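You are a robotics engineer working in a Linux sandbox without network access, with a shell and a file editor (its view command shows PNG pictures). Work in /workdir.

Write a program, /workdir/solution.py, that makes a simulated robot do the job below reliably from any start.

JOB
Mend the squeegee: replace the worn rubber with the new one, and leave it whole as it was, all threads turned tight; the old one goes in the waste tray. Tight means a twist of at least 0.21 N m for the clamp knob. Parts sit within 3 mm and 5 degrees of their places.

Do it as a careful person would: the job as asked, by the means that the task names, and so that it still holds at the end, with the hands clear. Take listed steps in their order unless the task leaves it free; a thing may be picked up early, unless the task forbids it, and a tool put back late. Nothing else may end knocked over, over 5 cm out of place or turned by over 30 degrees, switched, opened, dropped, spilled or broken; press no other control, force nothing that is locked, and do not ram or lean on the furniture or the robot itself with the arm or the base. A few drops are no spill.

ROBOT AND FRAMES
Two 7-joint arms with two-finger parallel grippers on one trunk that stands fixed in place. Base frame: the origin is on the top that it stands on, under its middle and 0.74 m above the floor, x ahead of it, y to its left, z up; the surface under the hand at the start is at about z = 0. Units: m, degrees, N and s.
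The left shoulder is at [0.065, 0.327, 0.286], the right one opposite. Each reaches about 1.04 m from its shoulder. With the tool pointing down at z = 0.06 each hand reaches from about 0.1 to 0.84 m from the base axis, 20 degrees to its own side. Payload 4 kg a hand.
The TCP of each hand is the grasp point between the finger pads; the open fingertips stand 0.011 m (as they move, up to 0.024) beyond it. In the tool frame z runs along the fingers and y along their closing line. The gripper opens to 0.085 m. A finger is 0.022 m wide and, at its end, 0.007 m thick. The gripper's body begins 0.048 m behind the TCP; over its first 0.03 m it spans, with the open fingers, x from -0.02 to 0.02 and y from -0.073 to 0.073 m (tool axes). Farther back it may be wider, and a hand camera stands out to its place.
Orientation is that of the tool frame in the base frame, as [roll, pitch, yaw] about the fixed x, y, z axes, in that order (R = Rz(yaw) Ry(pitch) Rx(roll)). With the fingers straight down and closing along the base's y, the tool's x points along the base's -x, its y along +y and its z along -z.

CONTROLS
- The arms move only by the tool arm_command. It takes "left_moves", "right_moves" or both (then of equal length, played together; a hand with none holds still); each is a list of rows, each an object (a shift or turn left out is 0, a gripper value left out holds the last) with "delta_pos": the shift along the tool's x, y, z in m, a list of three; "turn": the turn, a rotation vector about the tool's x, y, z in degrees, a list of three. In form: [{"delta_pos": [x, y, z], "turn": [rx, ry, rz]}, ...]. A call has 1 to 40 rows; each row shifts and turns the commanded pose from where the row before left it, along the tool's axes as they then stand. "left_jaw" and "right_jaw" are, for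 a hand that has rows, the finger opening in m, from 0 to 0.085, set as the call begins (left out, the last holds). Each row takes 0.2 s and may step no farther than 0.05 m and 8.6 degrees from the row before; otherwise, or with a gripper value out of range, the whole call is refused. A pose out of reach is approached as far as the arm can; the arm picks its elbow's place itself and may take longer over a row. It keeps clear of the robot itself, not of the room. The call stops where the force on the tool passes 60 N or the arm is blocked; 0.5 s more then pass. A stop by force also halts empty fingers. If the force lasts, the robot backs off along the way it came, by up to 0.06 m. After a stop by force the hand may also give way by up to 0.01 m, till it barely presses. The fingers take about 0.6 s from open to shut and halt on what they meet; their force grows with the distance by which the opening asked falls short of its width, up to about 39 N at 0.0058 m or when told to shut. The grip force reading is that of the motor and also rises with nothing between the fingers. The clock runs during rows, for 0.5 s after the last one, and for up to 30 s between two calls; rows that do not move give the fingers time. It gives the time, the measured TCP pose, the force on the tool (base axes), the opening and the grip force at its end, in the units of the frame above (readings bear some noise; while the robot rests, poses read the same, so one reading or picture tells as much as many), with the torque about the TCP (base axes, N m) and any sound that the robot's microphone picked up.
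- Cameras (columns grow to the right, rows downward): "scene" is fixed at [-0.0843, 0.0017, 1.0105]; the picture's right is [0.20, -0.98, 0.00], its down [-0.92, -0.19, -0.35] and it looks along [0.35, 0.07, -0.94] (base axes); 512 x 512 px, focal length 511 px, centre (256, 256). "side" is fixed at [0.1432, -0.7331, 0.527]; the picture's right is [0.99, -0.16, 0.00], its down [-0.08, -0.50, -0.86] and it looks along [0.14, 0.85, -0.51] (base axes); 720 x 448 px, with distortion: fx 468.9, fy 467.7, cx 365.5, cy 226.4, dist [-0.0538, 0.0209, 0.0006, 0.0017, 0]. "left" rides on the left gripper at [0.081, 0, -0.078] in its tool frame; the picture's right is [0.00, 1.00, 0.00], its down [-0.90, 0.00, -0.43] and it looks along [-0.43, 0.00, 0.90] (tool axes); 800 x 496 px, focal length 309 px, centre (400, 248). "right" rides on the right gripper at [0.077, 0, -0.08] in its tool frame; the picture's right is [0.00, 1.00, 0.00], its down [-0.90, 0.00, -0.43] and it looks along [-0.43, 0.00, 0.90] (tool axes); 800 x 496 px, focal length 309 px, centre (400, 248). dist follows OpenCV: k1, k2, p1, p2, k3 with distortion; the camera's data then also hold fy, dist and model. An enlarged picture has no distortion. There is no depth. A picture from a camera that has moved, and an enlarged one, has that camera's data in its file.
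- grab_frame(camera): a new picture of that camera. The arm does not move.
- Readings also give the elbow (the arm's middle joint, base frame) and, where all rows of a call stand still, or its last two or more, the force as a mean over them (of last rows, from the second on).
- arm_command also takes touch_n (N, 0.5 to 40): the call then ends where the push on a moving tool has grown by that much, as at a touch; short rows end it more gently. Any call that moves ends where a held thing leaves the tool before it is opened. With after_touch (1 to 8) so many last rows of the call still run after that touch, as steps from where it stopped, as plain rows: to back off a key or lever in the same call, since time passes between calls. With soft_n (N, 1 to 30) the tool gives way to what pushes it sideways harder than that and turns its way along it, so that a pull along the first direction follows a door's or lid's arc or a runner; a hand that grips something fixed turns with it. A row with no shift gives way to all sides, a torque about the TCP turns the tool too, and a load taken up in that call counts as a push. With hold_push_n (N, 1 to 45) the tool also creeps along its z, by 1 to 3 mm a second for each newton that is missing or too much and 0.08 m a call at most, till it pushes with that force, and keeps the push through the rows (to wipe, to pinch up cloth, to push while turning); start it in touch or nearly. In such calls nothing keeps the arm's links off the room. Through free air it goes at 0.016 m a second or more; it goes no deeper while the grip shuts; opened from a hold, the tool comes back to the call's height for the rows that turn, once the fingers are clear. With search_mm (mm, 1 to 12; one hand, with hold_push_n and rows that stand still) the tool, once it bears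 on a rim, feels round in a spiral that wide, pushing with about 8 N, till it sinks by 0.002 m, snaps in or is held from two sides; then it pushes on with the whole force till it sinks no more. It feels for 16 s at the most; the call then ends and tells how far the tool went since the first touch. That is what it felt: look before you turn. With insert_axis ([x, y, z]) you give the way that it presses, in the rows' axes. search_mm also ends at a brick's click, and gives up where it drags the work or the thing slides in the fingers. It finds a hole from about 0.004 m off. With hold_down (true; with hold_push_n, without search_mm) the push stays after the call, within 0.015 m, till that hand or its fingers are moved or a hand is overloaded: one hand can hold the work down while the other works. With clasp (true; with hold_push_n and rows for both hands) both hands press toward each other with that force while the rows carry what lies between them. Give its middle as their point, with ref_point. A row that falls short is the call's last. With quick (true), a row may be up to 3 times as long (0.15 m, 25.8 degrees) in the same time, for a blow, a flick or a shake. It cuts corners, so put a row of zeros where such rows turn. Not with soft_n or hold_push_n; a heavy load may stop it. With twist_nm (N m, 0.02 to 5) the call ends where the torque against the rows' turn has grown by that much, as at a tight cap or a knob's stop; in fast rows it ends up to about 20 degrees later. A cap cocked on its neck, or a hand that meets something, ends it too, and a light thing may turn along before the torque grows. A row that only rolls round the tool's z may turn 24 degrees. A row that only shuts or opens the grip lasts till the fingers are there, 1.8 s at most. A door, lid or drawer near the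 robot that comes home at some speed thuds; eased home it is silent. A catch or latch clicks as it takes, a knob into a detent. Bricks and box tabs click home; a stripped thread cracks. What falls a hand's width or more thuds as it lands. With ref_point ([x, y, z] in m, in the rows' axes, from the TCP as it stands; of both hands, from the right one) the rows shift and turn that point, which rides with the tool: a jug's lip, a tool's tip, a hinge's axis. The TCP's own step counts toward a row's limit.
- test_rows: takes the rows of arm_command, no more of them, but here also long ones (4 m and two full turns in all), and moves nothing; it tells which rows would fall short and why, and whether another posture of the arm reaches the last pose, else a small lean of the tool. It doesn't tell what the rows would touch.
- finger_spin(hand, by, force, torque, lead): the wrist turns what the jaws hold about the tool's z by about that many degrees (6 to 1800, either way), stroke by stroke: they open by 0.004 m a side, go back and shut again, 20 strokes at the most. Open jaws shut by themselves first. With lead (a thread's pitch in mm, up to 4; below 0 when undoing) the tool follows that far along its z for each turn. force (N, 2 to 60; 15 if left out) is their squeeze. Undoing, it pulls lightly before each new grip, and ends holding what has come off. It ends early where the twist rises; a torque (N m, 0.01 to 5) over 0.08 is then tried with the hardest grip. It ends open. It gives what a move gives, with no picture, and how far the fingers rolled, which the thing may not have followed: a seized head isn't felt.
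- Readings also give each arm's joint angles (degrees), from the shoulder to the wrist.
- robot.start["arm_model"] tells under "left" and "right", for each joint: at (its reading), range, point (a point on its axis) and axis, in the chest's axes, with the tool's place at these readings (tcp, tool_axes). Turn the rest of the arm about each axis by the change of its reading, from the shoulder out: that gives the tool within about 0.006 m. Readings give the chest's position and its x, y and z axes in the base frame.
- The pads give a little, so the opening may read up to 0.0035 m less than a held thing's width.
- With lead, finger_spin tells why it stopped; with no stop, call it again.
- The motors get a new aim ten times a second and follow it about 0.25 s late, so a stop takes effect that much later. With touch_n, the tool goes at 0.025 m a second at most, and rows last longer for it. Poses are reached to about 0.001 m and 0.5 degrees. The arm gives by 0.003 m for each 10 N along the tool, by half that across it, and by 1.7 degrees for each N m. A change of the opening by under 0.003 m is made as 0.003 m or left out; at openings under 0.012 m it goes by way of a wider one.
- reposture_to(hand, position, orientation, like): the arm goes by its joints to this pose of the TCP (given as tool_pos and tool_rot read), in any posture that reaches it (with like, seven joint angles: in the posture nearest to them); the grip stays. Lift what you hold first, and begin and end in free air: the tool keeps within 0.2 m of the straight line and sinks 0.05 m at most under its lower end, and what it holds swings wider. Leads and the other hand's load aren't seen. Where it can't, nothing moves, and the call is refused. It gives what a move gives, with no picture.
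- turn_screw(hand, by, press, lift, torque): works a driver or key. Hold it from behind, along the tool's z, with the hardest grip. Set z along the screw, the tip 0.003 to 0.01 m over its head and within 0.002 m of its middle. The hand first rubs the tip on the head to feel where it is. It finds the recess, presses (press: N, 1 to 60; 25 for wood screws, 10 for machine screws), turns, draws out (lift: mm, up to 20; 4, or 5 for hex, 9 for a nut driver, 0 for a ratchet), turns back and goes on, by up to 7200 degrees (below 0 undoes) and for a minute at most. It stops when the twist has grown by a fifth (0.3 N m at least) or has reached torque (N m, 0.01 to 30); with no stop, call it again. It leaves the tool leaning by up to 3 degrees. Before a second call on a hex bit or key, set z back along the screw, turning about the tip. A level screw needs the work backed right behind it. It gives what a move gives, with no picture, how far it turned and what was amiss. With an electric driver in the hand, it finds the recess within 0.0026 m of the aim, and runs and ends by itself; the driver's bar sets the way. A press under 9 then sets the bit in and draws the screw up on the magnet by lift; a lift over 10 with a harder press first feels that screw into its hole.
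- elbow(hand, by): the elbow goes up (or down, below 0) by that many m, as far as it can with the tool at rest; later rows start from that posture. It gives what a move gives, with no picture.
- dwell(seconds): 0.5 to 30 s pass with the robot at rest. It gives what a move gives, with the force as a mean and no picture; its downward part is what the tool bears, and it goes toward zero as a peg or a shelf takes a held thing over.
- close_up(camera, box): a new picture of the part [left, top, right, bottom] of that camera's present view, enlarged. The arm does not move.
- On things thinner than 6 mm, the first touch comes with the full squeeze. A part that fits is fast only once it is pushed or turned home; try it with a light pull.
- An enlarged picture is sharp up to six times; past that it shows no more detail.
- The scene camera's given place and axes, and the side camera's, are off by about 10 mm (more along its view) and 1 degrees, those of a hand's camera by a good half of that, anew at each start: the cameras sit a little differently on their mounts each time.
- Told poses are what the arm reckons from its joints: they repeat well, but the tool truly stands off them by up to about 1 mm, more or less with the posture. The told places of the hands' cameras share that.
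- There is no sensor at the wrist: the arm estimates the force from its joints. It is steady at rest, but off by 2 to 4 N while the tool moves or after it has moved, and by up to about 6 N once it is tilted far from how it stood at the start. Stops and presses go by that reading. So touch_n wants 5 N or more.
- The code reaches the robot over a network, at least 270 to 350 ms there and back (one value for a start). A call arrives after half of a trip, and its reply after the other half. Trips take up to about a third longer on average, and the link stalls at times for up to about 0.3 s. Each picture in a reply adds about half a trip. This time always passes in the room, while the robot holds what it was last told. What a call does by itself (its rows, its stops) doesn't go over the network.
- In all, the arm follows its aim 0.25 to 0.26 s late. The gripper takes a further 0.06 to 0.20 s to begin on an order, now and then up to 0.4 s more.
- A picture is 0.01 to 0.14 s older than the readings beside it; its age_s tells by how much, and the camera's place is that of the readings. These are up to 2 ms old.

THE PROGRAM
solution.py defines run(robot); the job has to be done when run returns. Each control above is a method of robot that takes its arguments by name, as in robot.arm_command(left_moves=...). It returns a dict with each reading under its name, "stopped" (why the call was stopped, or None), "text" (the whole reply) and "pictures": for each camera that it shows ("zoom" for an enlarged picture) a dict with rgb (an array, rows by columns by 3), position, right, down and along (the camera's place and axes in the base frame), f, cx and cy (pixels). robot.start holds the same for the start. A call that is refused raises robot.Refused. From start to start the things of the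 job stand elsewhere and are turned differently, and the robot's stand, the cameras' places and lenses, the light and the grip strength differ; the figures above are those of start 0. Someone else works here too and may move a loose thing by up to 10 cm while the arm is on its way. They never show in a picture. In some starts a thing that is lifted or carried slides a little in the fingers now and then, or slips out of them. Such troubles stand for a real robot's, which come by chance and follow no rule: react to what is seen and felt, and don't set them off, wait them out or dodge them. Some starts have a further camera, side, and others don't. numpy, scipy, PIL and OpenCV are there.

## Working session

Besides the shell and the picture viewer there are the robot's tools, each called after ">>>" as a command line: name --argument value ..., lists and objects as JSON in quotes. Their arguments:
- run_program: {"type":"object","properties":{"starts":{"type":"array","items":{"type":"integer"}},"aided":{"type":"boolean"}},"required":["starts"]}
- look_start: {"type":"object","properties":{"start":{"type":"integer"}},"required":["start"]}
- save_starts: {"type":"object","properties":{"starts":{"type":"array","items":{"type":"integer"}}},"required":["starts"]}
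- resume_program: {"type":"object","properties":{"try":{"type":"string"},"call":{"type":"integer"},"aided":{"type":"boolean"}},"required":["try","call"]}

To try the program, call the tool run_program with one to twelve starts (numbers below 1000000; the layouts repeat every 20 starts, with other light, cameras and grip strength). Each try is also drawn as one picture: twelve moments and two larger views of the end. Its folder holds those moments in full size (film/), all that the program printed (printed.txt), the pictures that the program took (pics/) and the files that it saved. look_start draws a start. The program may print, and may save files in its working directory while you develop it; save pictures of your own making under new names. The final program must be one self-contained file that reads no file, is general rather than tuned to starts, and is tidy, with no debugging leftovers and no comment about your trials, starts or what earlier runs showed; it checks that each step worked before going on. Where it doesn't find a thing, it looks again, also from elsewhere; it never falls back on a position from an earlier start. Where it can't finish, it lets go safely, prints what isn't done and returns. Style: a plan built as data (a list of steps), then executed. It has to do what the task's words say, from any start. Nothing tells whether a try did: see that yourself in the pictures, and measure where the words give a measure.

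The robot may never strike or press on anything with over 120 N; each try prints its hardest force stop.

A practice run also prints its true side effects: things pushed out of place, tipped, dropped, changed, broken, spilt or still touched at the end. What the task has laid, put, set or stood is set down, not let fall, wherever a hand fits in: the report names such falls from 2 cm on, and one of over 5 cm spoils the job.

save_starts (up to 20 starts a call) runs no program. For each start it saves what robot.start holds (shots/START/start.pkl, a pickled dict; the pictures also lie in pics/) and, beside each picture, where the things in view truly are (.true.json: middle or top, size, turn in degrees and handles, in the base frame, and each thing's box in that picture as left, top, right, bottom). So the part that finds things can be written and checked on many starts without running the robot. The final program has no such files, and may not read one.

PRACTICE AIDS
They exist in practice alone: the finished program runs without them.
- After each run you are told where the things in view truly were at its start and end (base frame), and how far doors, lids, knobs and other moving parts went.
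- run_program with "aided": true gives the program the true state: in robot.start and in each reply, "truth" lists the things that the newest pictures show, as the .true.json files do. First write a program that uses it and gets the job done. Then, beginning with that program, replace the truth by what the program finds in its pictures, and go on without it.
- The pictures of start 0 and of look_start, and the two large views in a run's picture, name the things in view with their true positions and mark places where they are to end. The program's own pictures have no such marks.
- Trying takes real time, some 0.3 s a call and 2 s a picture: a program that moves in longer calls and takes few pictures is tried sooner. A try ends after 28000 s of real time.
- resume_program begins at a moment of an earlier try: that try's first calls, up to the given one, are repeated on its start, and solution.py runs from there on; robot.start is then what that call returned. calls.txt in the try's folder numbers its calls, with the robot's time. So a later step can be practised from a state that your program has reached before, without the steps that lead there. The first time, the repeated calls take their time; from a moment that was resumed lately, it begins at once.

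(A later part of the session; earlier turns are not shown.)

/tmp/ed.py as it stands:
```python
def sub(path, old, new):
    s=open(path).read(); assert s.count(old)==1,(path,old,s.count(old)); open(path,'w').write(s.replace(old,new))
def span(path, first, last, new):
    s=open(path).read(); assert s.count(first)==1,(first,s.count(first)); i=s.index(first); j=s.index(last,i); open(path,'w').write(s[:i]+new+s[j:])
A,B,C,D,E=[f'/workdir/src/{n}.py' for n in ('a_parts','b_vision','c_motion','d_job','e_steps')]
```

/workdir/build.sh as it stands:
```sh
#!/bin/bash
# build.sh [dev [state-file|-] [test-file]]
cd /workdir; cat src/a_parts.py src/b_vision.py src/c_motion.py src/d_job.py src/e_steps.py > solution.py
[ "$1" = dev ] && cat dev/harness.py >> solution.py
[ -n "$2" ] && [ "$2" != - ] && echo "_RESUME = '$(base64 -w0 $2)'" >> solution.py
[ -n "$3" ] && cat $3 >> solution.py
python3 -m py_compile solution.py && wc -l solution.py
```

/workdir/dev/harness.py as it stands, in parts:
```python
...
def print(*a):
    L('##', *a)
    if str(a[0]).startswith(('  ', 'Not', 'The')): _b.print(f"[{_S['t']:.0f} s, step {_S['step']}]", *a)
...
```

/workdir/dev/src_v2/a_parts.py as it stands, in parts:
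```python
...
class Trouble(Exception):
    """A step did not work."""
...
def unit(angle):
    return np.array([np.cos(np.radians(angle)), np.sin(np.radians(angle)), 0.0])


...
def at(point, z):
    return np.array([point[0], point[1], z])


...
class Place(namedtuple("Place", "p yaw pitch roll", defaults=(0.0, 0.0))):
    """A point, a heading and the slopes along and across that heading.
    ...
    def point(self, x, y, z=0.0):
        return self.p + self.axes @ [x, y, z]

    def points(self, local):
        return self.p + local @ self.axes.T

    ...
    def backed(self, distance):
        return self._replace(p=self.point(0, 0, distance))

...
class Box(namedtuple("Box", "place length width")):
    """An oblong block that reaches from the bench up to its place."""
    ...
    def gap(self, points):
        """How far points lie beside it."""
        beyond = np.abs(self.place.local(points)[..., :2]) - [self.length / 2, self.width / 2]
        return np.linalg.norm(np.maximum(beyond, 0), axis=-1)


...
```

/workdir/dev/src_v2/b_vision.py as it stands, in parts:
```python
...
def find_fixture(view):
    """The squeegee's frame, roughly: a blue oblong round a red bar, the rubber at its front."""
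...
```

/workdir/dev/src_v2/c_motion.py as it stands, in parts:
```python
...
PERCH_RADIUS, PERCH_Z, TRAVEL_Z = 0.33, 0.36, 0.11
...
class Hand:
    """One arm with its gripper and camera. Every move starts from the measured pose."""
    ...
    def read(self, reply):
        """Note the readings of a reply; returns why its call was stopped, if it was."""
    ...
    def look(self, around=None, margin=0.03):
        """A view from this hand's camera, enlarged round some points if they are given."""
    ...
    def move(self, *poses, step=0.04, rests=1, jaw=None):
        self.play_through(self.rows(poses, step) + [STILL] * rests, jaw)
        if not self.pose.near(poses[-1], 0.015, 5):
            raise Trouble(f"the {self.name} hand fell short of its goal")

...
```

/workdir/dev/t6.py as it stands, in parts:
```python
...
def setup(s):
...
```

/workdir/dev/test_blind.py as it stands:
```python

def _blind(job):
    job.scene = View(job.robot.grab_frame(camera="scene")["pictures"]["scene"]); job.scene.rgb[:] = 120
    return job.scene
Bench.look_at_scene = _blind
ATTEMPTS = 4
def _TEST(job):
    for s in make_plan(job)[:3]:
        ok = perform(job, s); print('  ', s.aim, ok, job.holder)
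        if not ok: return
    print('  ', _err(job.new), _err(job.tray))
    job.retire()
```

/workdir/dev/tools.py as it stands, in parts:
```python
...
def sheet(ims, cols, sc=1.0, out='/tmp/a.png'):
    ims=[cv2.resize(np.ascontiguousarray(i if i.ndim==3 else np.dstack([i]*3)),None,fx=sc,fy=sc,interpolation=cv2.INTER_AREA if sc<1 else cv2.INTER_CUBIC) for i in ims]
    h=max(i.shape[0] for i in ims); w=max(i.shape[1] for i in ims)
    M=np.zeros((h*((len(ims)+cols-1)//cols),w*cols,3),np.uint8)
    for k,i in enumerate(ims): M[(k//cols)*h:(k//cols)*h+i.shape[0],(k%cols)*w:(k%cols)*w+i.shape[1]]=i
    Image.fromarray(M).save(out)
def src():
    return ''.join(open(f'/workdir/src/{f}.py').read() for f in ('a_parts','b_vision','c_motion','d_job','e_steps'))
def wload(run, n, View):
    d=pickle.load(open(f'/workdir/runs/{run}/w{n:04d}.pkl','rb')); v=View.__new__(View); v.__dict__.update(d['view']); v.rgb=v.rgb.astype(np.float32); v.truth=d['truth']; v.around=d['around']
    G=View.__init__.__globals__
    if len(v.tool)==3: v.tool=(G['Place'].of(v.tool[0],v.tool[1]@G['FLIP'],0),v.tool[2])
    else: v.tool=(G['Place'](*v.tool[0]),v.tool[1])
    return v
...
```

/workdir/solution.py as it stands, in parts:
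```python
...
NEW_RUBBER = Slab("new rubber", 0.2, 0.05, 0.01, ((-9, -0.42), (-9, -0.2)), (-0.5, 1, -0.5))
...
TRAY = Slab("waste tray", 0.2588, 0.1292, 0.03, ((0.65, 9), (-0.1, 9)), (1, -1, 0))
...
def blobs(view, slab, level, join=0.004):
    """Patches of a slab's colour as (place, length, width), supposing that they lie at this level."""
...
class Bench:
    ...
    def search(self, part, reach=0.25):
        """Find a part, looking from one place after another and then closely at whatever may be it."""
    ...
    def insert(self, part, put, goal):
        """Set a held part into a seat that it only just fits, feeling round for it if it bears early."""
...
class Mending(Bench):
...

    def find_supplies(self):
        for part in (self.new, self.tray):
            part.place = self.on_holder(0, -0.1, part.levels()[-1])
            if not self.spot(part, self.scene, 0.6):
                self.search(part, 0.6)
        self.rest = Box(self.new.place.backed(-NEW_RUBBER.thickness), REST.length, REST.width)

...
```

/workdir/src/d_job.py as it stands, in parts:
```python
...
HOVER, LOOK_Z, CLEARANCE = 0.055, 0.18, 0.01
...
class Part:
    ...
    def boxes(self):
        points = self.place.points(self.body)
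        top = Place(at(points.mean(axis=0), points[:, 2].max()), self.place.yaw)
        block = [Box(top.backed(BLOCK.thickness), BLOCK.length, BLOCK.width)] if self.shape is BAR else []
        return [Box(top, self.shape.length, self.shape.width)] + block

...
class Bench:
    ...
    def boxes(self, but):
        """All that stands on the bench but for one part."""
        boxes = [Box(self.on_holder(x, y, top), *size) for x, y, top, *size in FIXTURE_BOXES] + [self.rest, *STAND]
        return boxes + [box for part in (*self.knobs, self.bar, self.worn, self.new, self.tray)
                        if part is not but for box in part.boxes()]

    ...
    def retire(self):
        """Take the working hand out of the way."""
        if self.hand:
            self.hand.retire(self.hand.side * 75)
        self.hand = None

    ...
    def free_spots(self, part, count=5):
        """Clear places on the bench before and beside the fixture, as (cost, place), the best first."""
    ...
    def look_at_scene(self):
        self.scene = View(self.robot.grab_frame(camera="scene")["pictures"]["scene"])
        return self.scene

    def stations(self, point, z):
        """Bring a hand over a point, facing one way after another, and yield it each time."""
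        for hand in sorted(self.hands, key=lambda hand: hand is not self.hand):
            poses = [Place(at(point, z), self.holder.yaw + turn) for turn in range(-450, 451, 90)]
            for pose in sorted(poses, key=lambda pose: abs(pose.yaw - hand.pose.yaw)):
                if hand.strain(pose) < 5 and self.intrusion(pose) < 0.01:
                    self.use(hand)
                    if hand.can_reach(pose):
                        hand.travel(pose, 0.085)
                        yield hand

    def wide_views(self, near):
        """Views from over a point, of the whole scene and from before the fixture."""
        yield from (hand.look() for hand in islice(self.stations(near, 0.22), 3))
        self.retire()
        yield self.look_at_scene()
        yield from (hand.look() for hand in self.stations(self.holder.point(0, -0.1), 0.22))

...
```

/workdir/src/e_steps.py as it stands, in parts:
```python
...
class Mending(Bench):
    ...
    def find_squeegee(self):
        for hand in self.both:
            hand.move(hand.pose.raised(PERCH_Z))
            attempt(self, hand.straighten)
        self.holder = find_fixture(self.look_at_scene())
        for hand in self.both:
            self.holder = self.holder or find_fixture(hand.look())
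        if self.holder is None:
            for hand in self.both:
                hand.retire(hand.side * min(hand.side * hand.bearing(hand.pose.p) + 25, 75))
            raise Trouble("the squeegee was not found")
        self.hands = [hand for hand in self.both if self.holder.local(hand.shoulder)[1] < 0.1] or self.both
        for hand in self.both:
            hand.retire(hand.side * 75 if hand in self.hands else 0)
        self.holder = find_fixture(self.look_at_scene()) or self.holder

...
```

View /tmp/a.png

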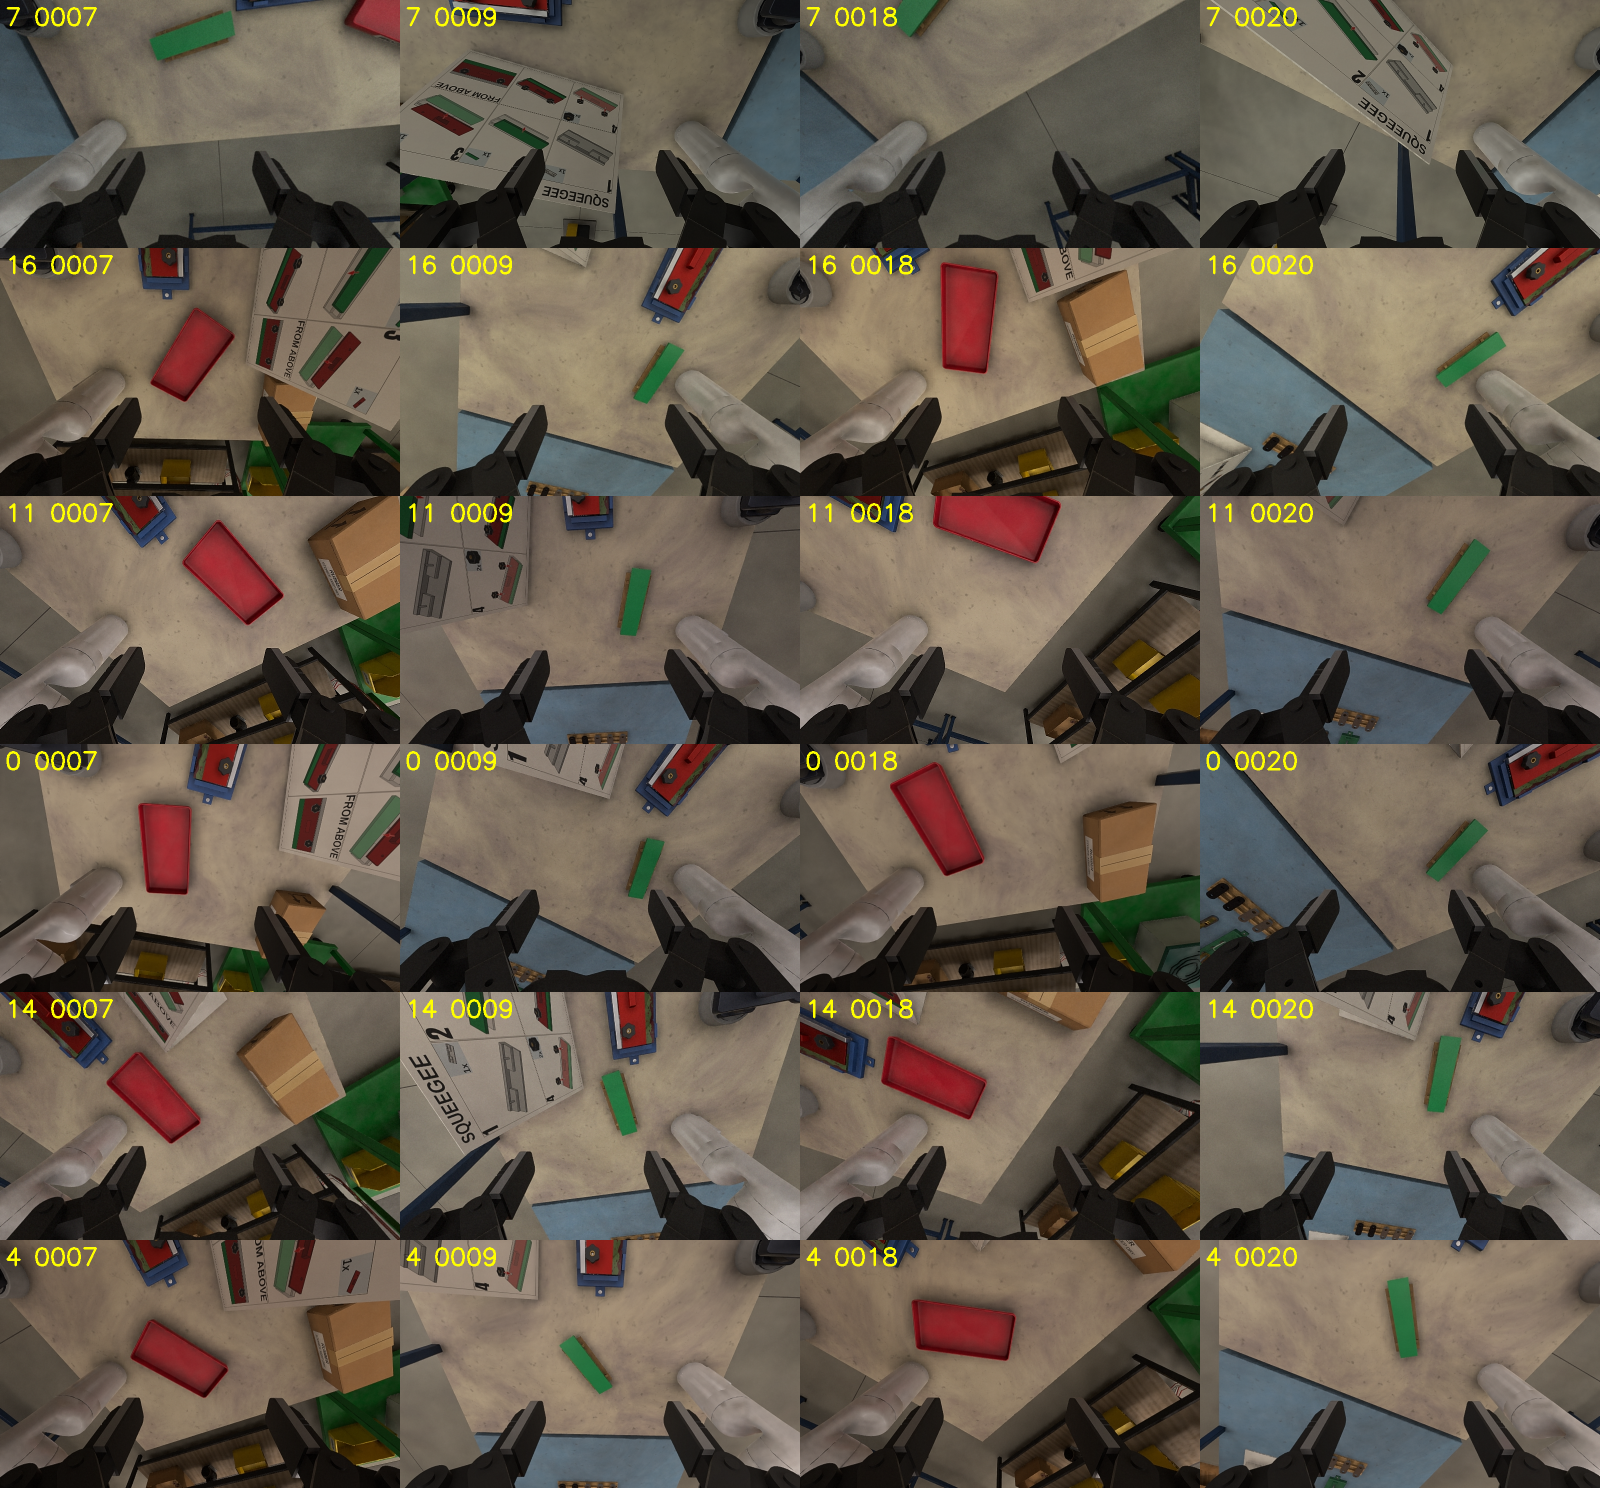

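View /workdir/runs/032_start7/film.png

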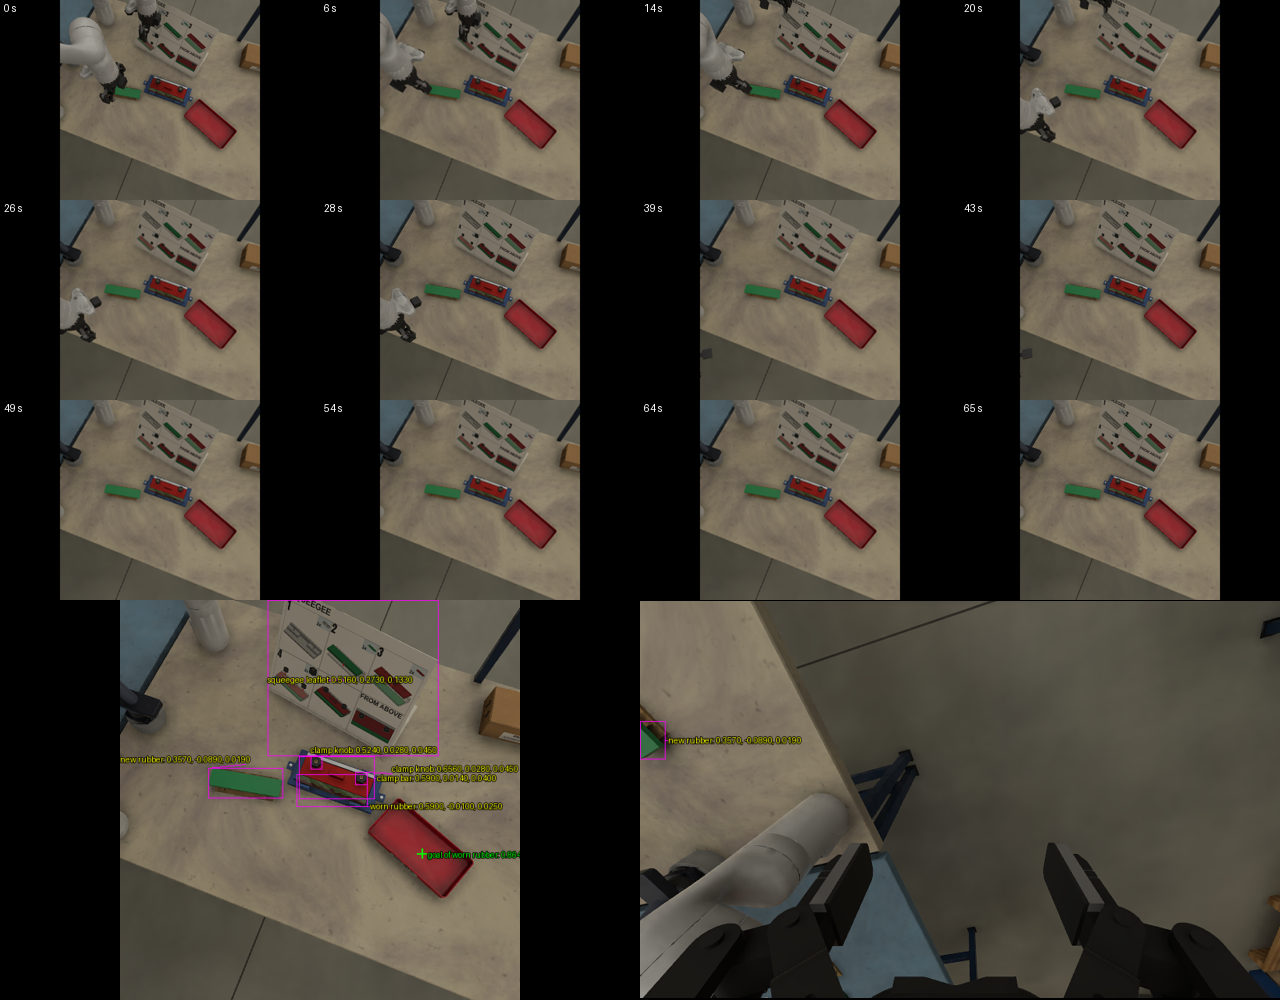

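```bash
cd /workdir; grep -l "squeegee was not found" runs/*/printed.txt | tr '\n' ' '; python3 - <<'E'
exec(open('/tmp/ed.py').read())
span(E,'''        self.holder = find_fixture(self.look_at_scene())
        for hand in self.both:
            self.holder = self.holder or''','''            raise Trouble("the squeegee was not found")''','''        self.holder = next(filter(None, map(find_fixture, self.overviews())), None)
        if self.holder is None:
''')
sub(D,'''    def stations(self, point, z):''','''    def overviews(self):
        """Views of the bench: of the whole scene, again with the hands aside, and from each hand high over it."""
        yield self.look_at_scene()
        for hand in self.both:
            hand.retire(0)
        yield self.look_at_scene()
        for hand, ahead in product(self.both, (0.3, 0.5)):
            hand.move(Place(np.array([ahead, 0, PERCH_Z]), 0.0))
            view = hand.look()
            hand.retire(0)
            yield view

    def stations(self, point, z):''')
E
sed -n 8,24p src/e_steps.py; ./build.sh dev - dev/test_blind.py
```

```text
runs/032_start0/printed.txt runs/032_start11/printed.txt runs/032_start14/printed.txt runs/032_start16/printed.txt runs/032_start4/printed.txt runs/032_start7/printed.txt 
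    def find_squeegee(self):
        for hand in self.both:
            hand.move(hand.pose.raised(PERCH_Z))
            attempt(self, hand.straighten)
        self.holder = next(filter(None, map(find_fixture, self.overviews())), None)
        if self.holder is None:
            raise Trouble("the squeegee was not found")
        self.hands = [hand for hand in self.both if self.holder.local(hand.shoulder)[1] < 0.1] or self.both
        for hand in self.both:
            hand.retire(hand.side * 75 if hand in self.hands else 0)
        self.holder = find_fixture(self.look_at_scene()) or self.holder

    def calibrate(self):
        """Find how each hand's camera sits on its mount, by looking at the knobs from several sides."""
        rough, first_seen = self.holder, None
        for hand in sorted(self.hands, key=lambda hand: apart(hand.shoulder, rough.p)):
1718 solution.py
```

>>> run_program --starts '[7,16,11,0,14,4]' --aided true

```text
start 7: the program ran to its end; ended at 393 s after 242 calls; force stops 0; side effects: none; picture: runs/033_start7/film.png
truly, at the start (base frame, m): new rubber middle [0.357, -0.089, 0.019], turned 10.0 degrees; clamp bar middle [0.59, 0.014, 0.04], turned 0.0 degrees; clamp knob middle [0.524, 0.028, 0.045], turned 0.0 degrees; clamp knob middle [0.656, 0.028, 0.045], turned 0.0 degrees; worn rubber middle [0.59, -0.01, 0.025], turned 0.0 degrees; waste top [0.864, -0.089, 0.004], turned -23.0 degrees; squeegee leaflet middle [0.516, 0.273, 0.133], turned -11.0 degrees; squeegee holder middle [0.59, 0.02, 0.032], turned 0.0 degrees; ribbed rest middle [0.357, -0.089, 0.007], turned 10.0 degrees
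truly, at the end (base frame, m): new rubber middle [0.357, -0.089, 0.019], turned 10.0 degrees; clamp bar middle [0.59, 0.014, 0.04], turned 0.0 degrees; clamp knob middle [0.524, 0.028, 0.045], turned 0.0 degrees; clamp knob middle [0.656, 0.028, 0.045], turned 0.0 degrees; worn rubber middle [0.59, -0.01, 0.025], turned 0.0 degrees; waste top [0.864, -0.089, 0.004], turned -23.0 degrees; squeegee holder middle [0.59, 0.02, 0.032], turned 0.0 degrees; squeegee leaflet middle [0.516, 0.273, 0.133], turned -11.0 degrees; ribbed rest middle [0.357, -0.089, 0.007], turned 10.0 degrees; waste tray middle [0.864, -0.089, 0.015], turned -23.0 degrees
[37 s, step 1]    find the squeegee True Place(p=array([0.6, 0. , 0. ]), yaw=np.float64(-0.260589599609375), pitch=0.0, roll=0.0)
[70 s, step 2]    calibrate the hands' cameras True Place(p=array([0.6, 0. , 0. ]), yaw=np.float64(0.0339071497070122), pitch=0.0, roll=0.0)
[147 s, step 3]    the waste tray was not found
[228 s, step 3]    the waste tray was not found
[309 s, step 3]    the waste tray was not found
[389 s, step 3]    the waste tray was not found
[393 s, step 3]    find the new rubber and the waste tray False Place(p=array([0.6, 0. , 0. ]), yaw=np.float64(0.0339071497070122), pitch=0.0, roll=0.0)
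real 262 robot 392.6

start 16: the program ran to its end; ended at 512 s after 298 calls; force stops 0; side effects: none; picture: runs/033_start16/film.png
truly, at the start (base frame, m): new rubber middle [0.183, 0.34, 0.019], turned -92.0 degrees; clamp bar middle [0.264, 0.06, 0.04], turned -90.0 degrees; clamp knob middle [0.278, 0.126, 0.045], turned -90.0 degrees; clamp knob middle [0.278, -0.006, 0.045], turned -90.0 degrees; worn rubber middle [0.24, 0.06, 0.025], turned -90.0 degrees; waste top [0.317, -0.245, 0.004], turned -122.0 degrees; squeegee leaflet middle [0.576, -0.048, 0.133], turned -89.0 degrees; waste tray middle [0.317, -0.245, 0.015], turned -122.0 degrees; squeegee holder middle [0.27, 0.06, 0.032], turned -90.0 degrees; ribbed rest middle [0.183, 0.34, 0.007], turned -92.0 degrees; carton middle [0.62, -0.4, 0.04], turned -85.0 degrees
truly, at the end (base frame, m): new rubber middle [0.183, 0.34, 0.019], turned -92.0 degrees; clamp bar middle [0.264, 0.06, 0.04], turned -90.0 degrees; clamp knob middle [0.278, 0.126, 0.045], turned -90.0 degrees; clamp knob middle [0.278, -0.006, 0.045], turned -90.0 degrees; worn rubber middle [0.24, 0.06, 0.025], turned -90.0 degrees; waste top [0.317, -0.245, 0.004], turned -122.0 degrees; squeegee holder middle [0.27, 0.06, 0.032], turned -90.0 degrees; ribbed rest middle [0.183, 0.34, 0.007], turned -92.0 degrees; waste tray middle [0.317, -0.245, 0.015], turned -122.0 degrees; squeegee leaflet middle [0.576, -0.048, 0.133], turned -89.0 degrees
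[41 s, step 1]    find the squeegee True Place(p=array([0.3, 0.1, 0. ]), yaw=np.float64(-89.38009232282639), pitch=0.0, roll=0.0)
[122 s, step 2]    calibrate the hands' cameras True Place(p=array([0.3, 0.1, 0. ]), yaw=np.float64(-90.10803629246932), pitch=0.0, roll=0.0)
[218 s, step 3]    the new rubber was not found
[314 s, step 3]    the new rubber was not found
[411 s, step 3]    the new rubber was not found
[508 s, step 3]    the new rubber was not found
[511 s, step 3]    find the new rubber and the waste tray False Place(p=array([0.3, 0.1, 0. ]), yaw=np.float64(-90.10803629246932), pitch=0.0, roll=0.0)
real 345 robot 511.4

start 11: the program ran to its end; ended at 175 s after 105 calls; force stops 0; side effects: none; picture: runs/033_start11/film.png
truly, at the start (base frame, m): new rubber middle [0.248, 0.231, 0.019], turned -99.0 degrees; clamp bar middle [0.364, -0.09, 0.04], turned -90.0 degrees; clamp knob middle [0.378, -0.024, 0.045], turned -90.0 degrees; clamp knob middle [0.378, -0.156, 0.045], turned -90.0 degrees; worn rubber middle [0.34, -0.09, 0.025], turned -90.0 degrees; waste top [0.455, -0.414, 0.004], turned -78.0 degrees; waste tray middle [0.455, -0.414, 0.015], turned -78.0 degrees; squeegee leaflet middle [0.594, -0.009, 0.133], turned -106.0 degrees; carton middle [0.72, -0.55, 0.04], turned -85.0 degrees; squeegee holder middle [0.37, -0.09, 0.032], turned -90.0 degrees; ribbed rest middle [0.248, 0.231, 0.007], turned -99.0 degrees
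truly, at the end (base frame, m): new rubber middle [0.248, 0.231, 0.019], turned -99.0 degrees; clamp bar middle [0.364, -0.09, 0.04], turned -90.0 degrees; clamp knob middle [0.378, -0.024, 0.045], turned -90.0 degrees; clamp knob middle [0.378, -0.156, 0.045], turned -90.0 degrees; worn rubber middle [0.34, -0.09, 0.025], turned -90.0 degrees; waste top [0.455, -0.414, 0.004], turned -78.0 degrees
[45 s, step 1]    find the squeegee True Place(p=array([ 0.4, -0.1,  0. ]), yaw=np.float64(-90.76742553710938), pitch=0.0, roll=0.0)
[120 s, step 2]    calibrate the hands' cameras True Place(p=array([ 0.4, -0.1,  0. ]), yaw=np.float64(-90.21036315298123), pitch=0.0, roll=0.0)
[167 s, step 3]    find the new rubber and the waste tray True Place(p=array([ 0.4, -0.1,  0. ]), yaw=np.float64(-90.21036315298123), pitch=0.0, roll=0.0)
[167 s, step 3]    new rubber at [250.3 231.2  24. ] ypr -99.0 0.0 0.0 ERR [ 2.3  0.2 -0. ] 0.0 tilt 0 waste tray at [ 456.5 -413.8   30. ] ypr -78.5 0.0 0.0 ERR [1.5 0.2 0. ] -0.5 tilt 0
real 108 robot 174.6

start 0: the program ran to its end; ended at 492 s after 297 calls; force stops 0; side effects: none; picture: runs/033_start0/film.png
truly, at the start (base frame, m): new rubber middle [0.199, 0.39, 0.019], turned -66.0 degrees; clamp bar middle [0.314, 0.11, 0.04], turned -90.0 degrees; clamp knob middle [0.328, 0.176, 0.045], turned -90.0 degrees; clamp knob middle [0.328, 0.044, 0.045], turned -90.0 degrees; worn rubber middle [0.29, 0.11, 0.025], turned -90.0 degrees; waste top [0.233, -0.19, 0.004], turned -80.0 degrees; squeegee holder middle [0.32, 0.11, 0.032], turned -90.0 degrees; squeegee leaflet middle [0.567, 0.121, 0.133], turned -71.0 degrees; waste tray middle [0.233, -0.19, 0.015], turned -80.0 degrees; ribbed rest middle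 [0.199, 0.39, 0.007], turned -66.0 degrees
truly, at the end (base frame, m): new rubber middle [0.199, 0.39, 0.019], turned -66.0 degrees; clamp bar middle [0.314, 0.11, 0.04], turned -90.0 degrees; clamp knob middle [0.328, 0.176, 0.045], turned -90.0 degrees; clamp knob middle [0.328, 0.044, 0.045], turned -90.0 degrees; worn rubber middle [0.29, 0.11, 0.025], turned -90.0 degrees; waste top [0.233, -0.19, 0.004], turned -80.0 degrees; squeegee holder middle [0.32, 0.11, 0.032], turned -90.0 degrees; ribbed rest middle [0.199, 0.39, 0.007], turned -66.0 degrees; squeegee leaflet middle [0.567, 0.121, 0.133], turned -71.0 degrees; waste tray middle [0.233, -0.19, 0.015], turned -80.0 degrees
[41 s, step 1]    find the squeegee True Place(p=array([0.3, 0.1, 0. ]), yaw=np.float64(-89.64630809426308), pitch=0.0, roll=0.0)
[118 s, step 2]    calibrate the hands' cameras True Place(p=array([0.3, 0.1, 0. ]), yaw=np.float64(-89.76750042413009), pitch=0.0, roll=0.0)
[210 s, step 3]    the new rubber was not found
[303 s, step 3]    the new rubber was not found
[395 s, step 3]    the new rubber was not found
[489 s, step 3]    the new rubber was not found
[491 s, step 3]    find the new rubber and the waste tray False Place(p=array([0.3, 0.1, 0. ]), yaw=np.float64(-89.76750042413009), pitch=0.0, roll=0.0)
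real 334 robot 491.3

start 14: the program ran to its end; ended at 166 s after 94 calls; force stops 0; side effects: none; picture: runs/033_start14/film.png
truly, at the start (base frame, m): new rubber middle [0.262, 0.215, 0.019], turned -80.0 degrees; clamp bar middle [0.214, -0.04, 0.04], turned -90.0 degrees; clamp knob middle [0.228, 0.026, 0.045], turned -90.0 degrees; clamp knob middle [0.228, -0.106, 0.045], turned -90.0 degrees; worn rubber middle [0.19, -0.04, 0.025], turned -90.0 degrees; waste top [0.244, -0.355, 0.004], turned -89.0 degrees; carton middle [0.57, -0.5, 0.04], turned -85.0 degrees; squeegee leaflet middle [0.454, -0.063, 0.133], turned -91.0 degrees; squeegee holder middle [0.22, -0.04, 0.032], turned -90.0 degrees; ribbed rest middle [0.262, 0.215, 0.007], turned -80.0 degrees; waste tray middle [0.244, -0.355, 0.015], turned -89.0 degrees
truly, at the end (base frame, m): new rubber middle [0.262, 0.215, 0.019], turned -80.0 degrees; clamp bar middle [0.214, -0.04, 0.04], turned -90.0 degrees; clamp knob middle [0.228, 0.026, 0.045], turned -90.0 degrees; clamp knob middle [0.228, -0.106, 0.045], turned -90.0 degrees; worn rubber middle [0.19, -0.04, 0.025], turned -90.0 degrees; waste top [0.244, -0.355, 0.004], turned -89.0 degrees
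[46 s, step 1]    find the squeegee True Place(p=array([ 0.2, -0. ,  0. ]), yaw=np.float64(-89.97901294380426), pitch=0.0, roll=0.0)
[129 s, step 2]    calibrate the hands' cameras True Place(p=array([ 0.2, -0. ,  0. ]), yaw=np.float64(-90.0383355528793), pitch=0.0, roll=0.0)
[151 s, step 3]    find the new rubber and the waste tray True Place(p=array([ 0.2, -0. ,  0. ]), yaw=np.float64(-90.0383355528793), pitch=0.0, roll=0.0)
[151 s, step 3]    new rubber at [262.4 213.5  24. ] ypr -79.8 0.0 0.0 ERR [ 0.4 -1.5 -0. ] 0.2 tilt 0 waste tray at [ 244.9 -355.4   30. ] ypr -89.2 0.0 0.0 ERR [ 0.9 -0.4  0. ] -0.2 tilt 0
real 102 robot 165.8

start 4: the program ran to its end; ended at 175 s after 106 calls; force stops 0; side effects: none; picture: runs/033_start4/film.png
truly, at the start (base frame, m): new rubber middle [0.392, 0.301, 0.019], turned -54.0 degrees; clamp bar middle [0.364, -0.04, 0.04], turned -90.0 degrees; clamp knob middle [0.378, 0.026, 0.045], turned -90.0 degrees; clamp knob middle [0.378, -0.106, 0.045], turned -90.0 degrees; worn rubber middle [0.34, -0.04, 0.025], turned -90.0 degrees; waste top [0.286, -0.376, 0.004], turned -58.0 degrees; squeegee leaflet middle [0.582, -0.104, 0.133], turned -99.0 degrees; squeegee holder middle [0.37, -0.04, 0.032], turned -90.0 degrees; ribbed rest middle [0.392, 0.301, 0.007], turned -54.0 degrees; waste tray middle [0.286, -0.376, 0.015], turned -58.0 degrees
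truly, at the end (base frame, m): new rubber middle [0.392, 0.301, 0.019], turned -54.0 degrees; clamp bar middle [0.364, -0.04, 0.04], turned -90.0 degrees; clamp knob middle [0.378, 0.026, 0.045], turned -90.0 degrees; clamp knob middle [0.378, -0.106, 0.045], turned -90.0 degrees; worn rubber middle [0.34, -0.04, 0.025], turned -90.0 degrees; waste top [0.286, -0.376, 0.004], turned -58.0 degrees
[40 s, step 1]    find the squeegee True Place(p=array([ 0.4, -0. ,  0. ]), yaw=np.float64(-90.1257095336914), pitch=0.0, roll=0.0)
[120 s, step 2]    calibrate the hands' cameras True Place(p=array([ 0.4, -0. ,  0. ]), yaw=np.float64(-89.76044956731722), pitch=0.0, roll=0.0)
[168 s, step 3]    find the new rubber and the waste tray True Place(p=array([ 0.4, -0. ,  0. ]), yaw=np.float64(-89.76044956731722), pitch=0.0, roll=0.0)
[168 s, step 3]    new rubber at [392.2 301.6  24. ] ypr -54.4 0.0 0.0 ERR [ 0.2  0.6 -0. ] -0.4 tilt 0 waste tray at [ 287.2 -375.9   30. ] ypr -57.5 0.0 0.0 ERR [1.2 0.1 0. ] 0.5 tilt 0
real 112 robot 174.9
```

```bash
cd /workdir; cp dev/clean_v2.py solution.py; cat > /tmp/t.py <<'E'
import sys,glob,pickle,re; sys.path.insert(0,'/workdir/dev')
import tools,cv2,numpy as np
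exec(tools.src())
np.set_printoptions(precision=2,suppress=True,linewidth=200)
ims=[]
for s,sl,z in ((7,TRAY,.03),(16,NEW_RUBBER,.024),(0,NEW_RUBBER,.024)):
  L=open(f'runs/033_start{s}/log.txt').read().split('\n')
  ns=[int(re.search(r'#(\d+)',l)[1]) for l in L if 'find_supplies' in l and 'state' in l]
  k=0
  for f in sorted(glob.glob(f'runs/033_start{s}/w*.pkl')):
    n=int(f[-8:-4])
    if ns[0]<n<=ns[1]:
        v=tools.wload(f'033_start{s}',n,View); print(s,n,v.tool[0].p,round(v.tool[0].yaw),[(p.p,round(l,2),round(w,2)) for p,l,w in blobs(v,sl,z)])
        if k<8: im=v.rgb.astype(np.uint8); cv2.putText(im,f'{s} {n}',(10,50),0,1.6,(255,255,0),3); ims.append(im)
        k+=1
  while len(ims)%4: ims.append(ims[0]*0)
tools.sheet(ims,4,.5)
E
python3 /tmp/t.py
```

```text
7 44 [ 0.59 -0.08  0.22] -180 [(array([0.47, 0.26, 0.03]), 0.16, 0.03), (array([0.68, 0.02, 0.03]), 0.06, 0.02), (array([0.63, 0.22, 0.03]), 0.14, 0.06)]
7 48 [ 0.36 -0.09  0.18] -180 []
7 52 [ 0.59 -0.08  0.22] -180 [(array([0.47, 0.26, 0.03]), 0.15, 0.03), (array([0.68, 0.02, 0.03]), 0.06, 0.02), (array([0.63, 0.22, 0.03]), 0.14, 0.05)]
7 56 [ 0.59 -0.08  0.22] -90 [(array([ 0.86, -0.09,  0.03]), 0.27, 0.13), (array([0.69, 0.01, 0.03]), 0.06, 0.02)]
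7 61 [ 0.59 -0.08  0.22] -270 [(array([0.49, 0.28, 0.03]), 0.15, 0.03), (array([0.59, 0.24, 0.03]), 0.06, 0.02), (array([0.66, 0.23, 0.03]), 0.11, 0.06), (array([0.59, 0.01, 0.03]), 0.06, 0.03), (array([ 0.84, -0.08,  0.03]), 0.22, 0.14)]
7 74 [ 0.59 -0.08  0.22] -180 [(array([0.47, 0.26, 0.03]), 0.16, 0.03), (array([0.68, 0.02, 0.03]), 0.06, 0.02), (array([0.63, 0.22, 0.03]), 0.15, 0.05)]
7 78 [ 0.59 -0.08  0.22] -270 [(array([0.49, 0.28, 0.03]), 0.15, 0.03), (array([0.64, 0.23, 0.03]), 0.14, 0.06), (array([0.55, 0.03, 0.03]), 0.06, 0.03), (array([0.69, 0.02, 0.03]), 0.05, 0.04), (array([ 0.84, -0.08,  0.03]), 0.22, 0.14)]
7 83 [ 0.59 -0.08  0.22] -90 [(array([ 0.86, -0.09,  0.03]), 0.27, 0.13), (array([0.49, 0.02, 0.03]), 0.06, 0.02)]
7 87 [ 0.59 -0.08  0.22] 0 [(array([ 0.86, -0.09,  0.03]), 0.27, 0.13), (array([0.68, 0.02, 0.03]), 0.06, 0.02), (array([0.66, 0.22, 0.03]), 0.14, 0.06), (array([0.58, 0.04, 0.03]), 0.06, 0.02), (array([0.54, 0.24, 0.03]), 0.05, 0.03), (array([0.49, 0.02, 0.03]), 0.06, 0.02)]
16 77 [0.17 0.06 0.22] -181 [(array([0.18, 0.33, 0.02]), 0.2, 0.05)]
16 81 [0.17 0.06 0.22] -90 [(array([ 0.53, -0.19,  0.02]), 0.1, 0.02), (array([ 0.55, -0.06,  0.02]), 0.1, 0.02)]
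16 85 [0.17 0.06 0.22] 0 [(array([ 0.57, -0.05,  0.02]), 0.12, 0.02), (array([ 0.54, -0.17,  0.02]), 0.06, 0.02), (array([0.18, 0.34, 0.02]), 0.2, 0.05)]
16 99 [0.17 0.06 0.22] -180 [(array([0.18, 0.33, 0.02]), 0.2, 0.05)]
16 103 [0.17 0.06 0.22] -90 [(array([ 0.53, -0.19,  0.02]), 0.11, 0.02), (array([ 0.55, -0.06,  0.02]), 0.1, 0.02)]
16 107 [0.17 0.06 0.22] 0 [(array([ 0.57, -0.05,  0.02]), 0.12, 0.02), (array([ 0.54, -0.17,  0.02]), 0.06, 0.02), (array([0.18, 0.34, 0.02]), 0.2, 0.05)]
16 120 [0.17 0.06 0.22] 180 [(array([0.18, 0.33, 0.02]), 0.19, 0.05)]
16 124 [0.17 0.06 0.22] 90 [(array([0.18, 0.34, 0.02]), 0.21, 0.05)]
16 128 [0.17 0.06 0.22] 0 [(array([ 0.57, -0.05,  0.02]), 0.12, 0.02), (array([0.18, 0.34, 0.02]), 0.2, 0.05)]
0 76 [0.22 0.11 0.22] -180 [(array([0.2 , 0.39, 0.02]), 0.21, 0.05)]
0 80 [0.22 0.11 0.22] -90 [(array([0.54, 0.1 , 0.02]), 0.11, 0.02)]
0 84 [0.22 0.11 0.22] 0 [(array([ 0.57, -0.04,  0.02]), 0.13, 0.02), (array([0.55, 0.11, 0.02]), 0.11, 0.02), (array([0.21, 0.37, 0.02]), 0.16, 0.05)]
0 98 [0.22 0.11 0.22] -180 [(array([0.2 , 0.39, 0.02]), 0.21, 0.05)]
0 102 [0.22 0.11 0.22] -90 [(array([0.54, 0.1 , 0.02]), 0.11, 0.02)]
0 106 [0.22 0.11 0.22] 0 [(array([ 0.57, -0.04,  0.02]), 0.13, 0.02), (array([0.55, 0.11, 0.02]), 0.11, 0.02), (array([0.2 , 0.37, 0.02]), 0.17, 0.05)]
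0 119 [0.22 0.11 0.22] 180 [(array([0.2 , 0.38, 0.02]), 0.2, 0.05)]
0 123 [0.22 0.11 0.22] 90 [(array([0.2 , 0.39, 0.02]), 0.21, 0.05), (array([0.54, 0.12, 0.02]), 0.12, 0.02)]
0 127 [0.22 0.11 0.22] 0 [(array([ 0.57, -0.04,  0.02]), 0.13, 0.02), (array([0.55, 0.11, 0.02]), 0.11, 0.02), (array([0.2 , 0.37, 0.02]), 0.17, 0.05)]
```

View /tmp/a.png

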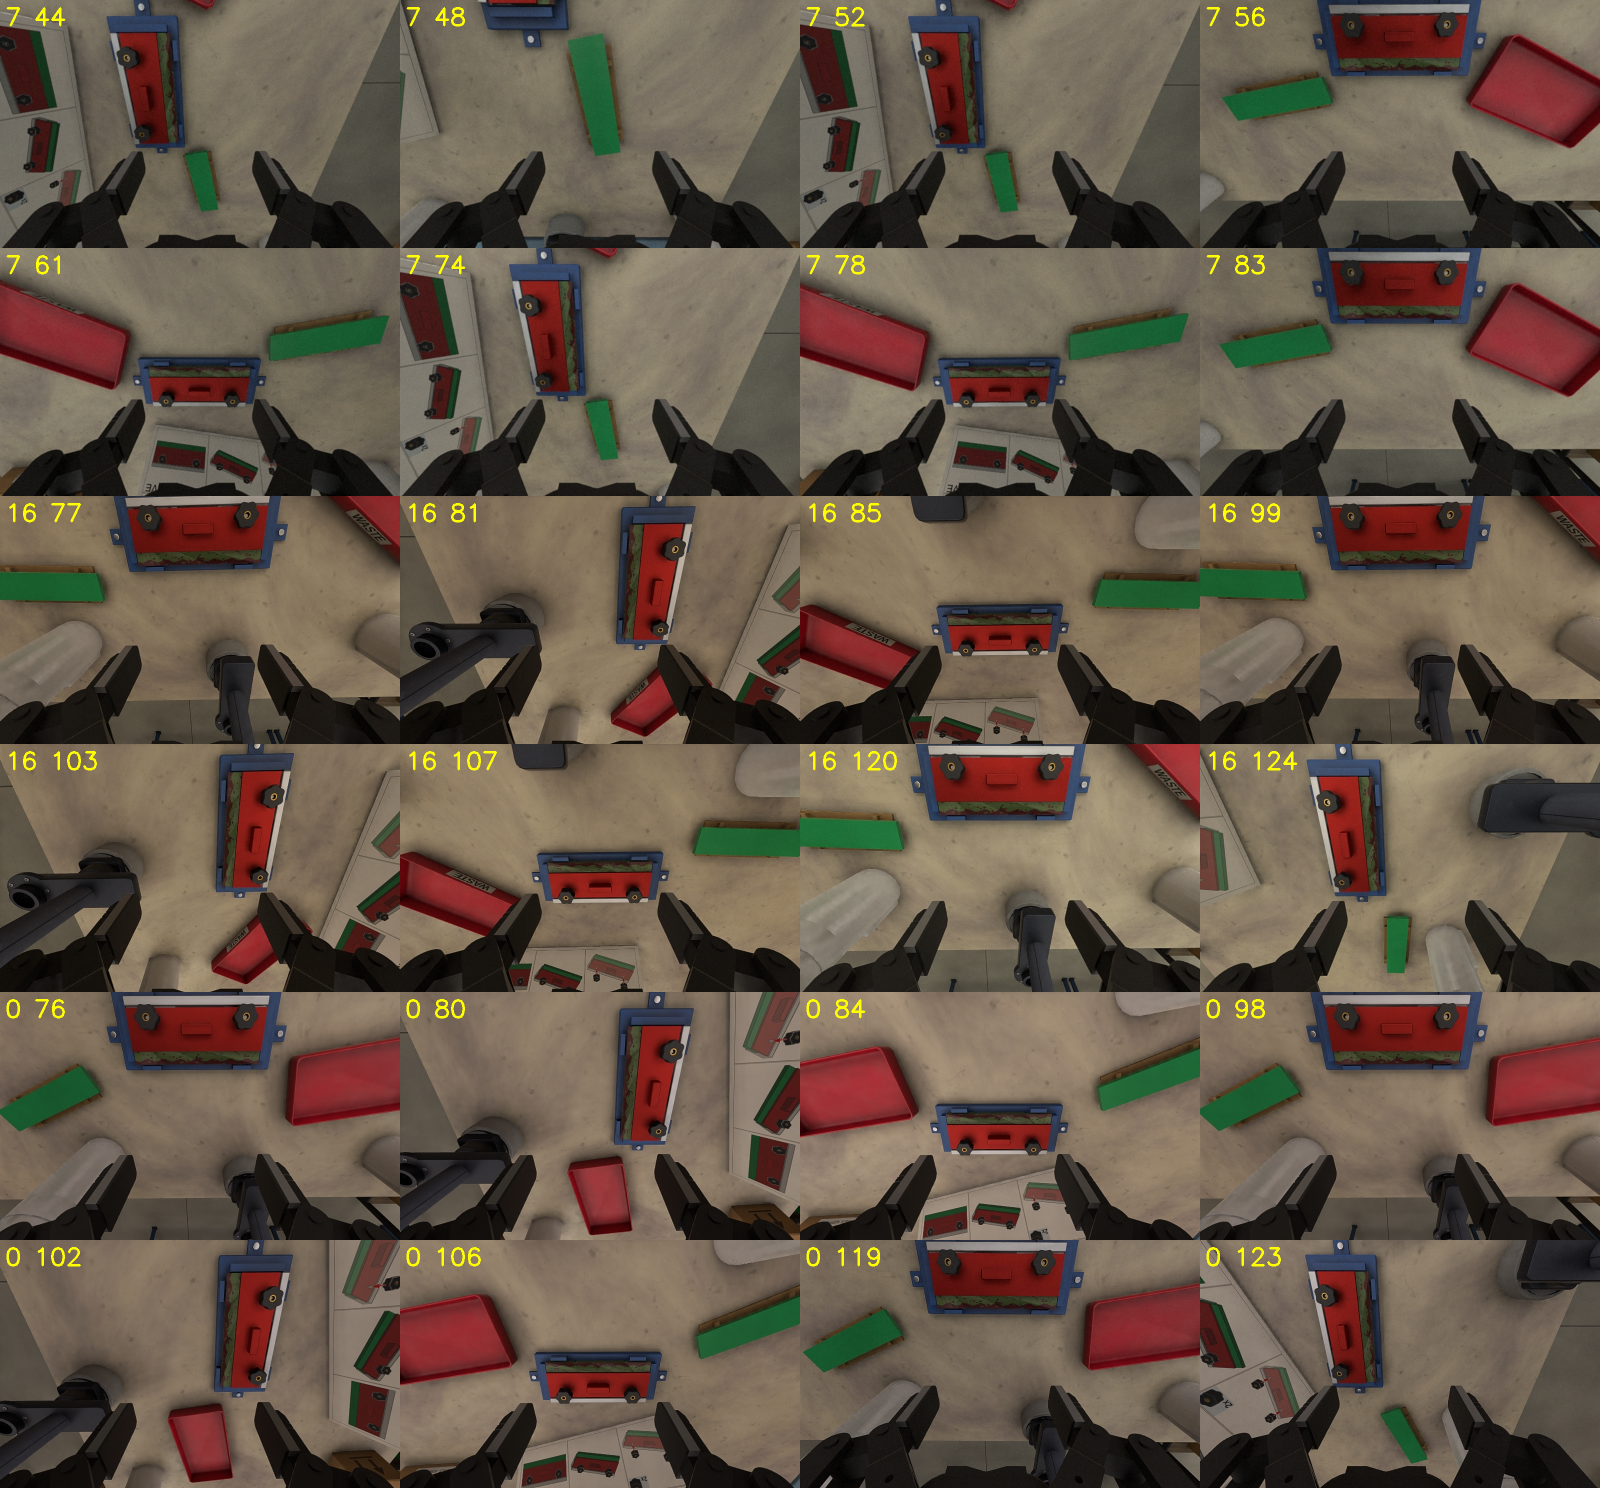

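```bash
cd /workdir; python3 - <<'E'
exec(open('/tmp/ed.py').read())
span(D,'    def stations(self, point, z):','            for pose in sorted(poses, key=lambda pose: abs(pose.yaw - hand.pose.yaw)):','''    def stations(self, point, distance):
        """Bring a hand over a point, facing one way after another, upright and then tilted; yield it each time."""
        for tilt, hand in product((0, 33), sorted(self.hands, key=lambda hand: hand is not self.hand)):
            poses = [Place(at(point, 0), self.holder.yaw + turn, tilt).backed(distance) for turn in range(-450, 451, 90)]
''')
sub(D,'for hand in self.stations(self.holder.point(0, -0.1), 0.22))','for hand in islice(self.stations(self.holder.point(0, -0.1), 0.22), 6))')
E
cd dev; cat > t22.py <<'E'
from t6 import *
from multiprocessing import Pool
Hand.travel=lambda *a,**k:None
def one(s):
    rng=np.random.default_rng(s); j,d=setup(s); k=j.knobs[0]; k.wound=0; n=0; bad=[]; tilted=0
    sup=[len(list(j.stations(p.place.p,LOOK_Z))) for p in (j.new,j.tray)]
    spots=[sp for _,sp in j.free_spots(k)]
    while n<60:
        p=spots[rng.integers(len(spots))].p+rng.uniform(.03,.1)*unit(rng.uniform(0,360)); k.place=Place(p,0.)
        obst=j.boxes(k)+[Box(Place(at(h.shoulder,0),0),.13,.13) for h in j.both]
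        if min(b.gap(k.place.points(k.body)).min() for b in obst)<.002: continue
        n+=1
        if not list(j.stations(p,.12)): bad.append(np.round(p[:2]*1e3).tolist())
    return s,sup,bad
if __name__=='__main__':
    for r in Pool(4).imap(one,range(20)): print(*r,sep=' | ')
E
python3 t22.py; cd ..; ./build.sh dev - dev/test_blind.py
```

```text
0 | [3, 11] | []
1 | [10, 8] | []
2 | [9, 8] | []
3 | [6, 11] | []
4 | [8, 7] | []
5 | [8, 10] | []
6 | [7, 10] | []
7 | [7, 1] | []
8 | [8, 10] | []
9 | [10, 10] | []
10 | [10, 5] | []
11 | [10, 5] | []
12 | [9, 7] | []
13 | [7, 7] | []
14 | [8, 5] | []
15 | [10, 7] | []
16 | [3, 9] | []
17 | [10, 6] | []
18 | [10, 6] | []
19 | [9, 10] | []
1718 solution.py
```

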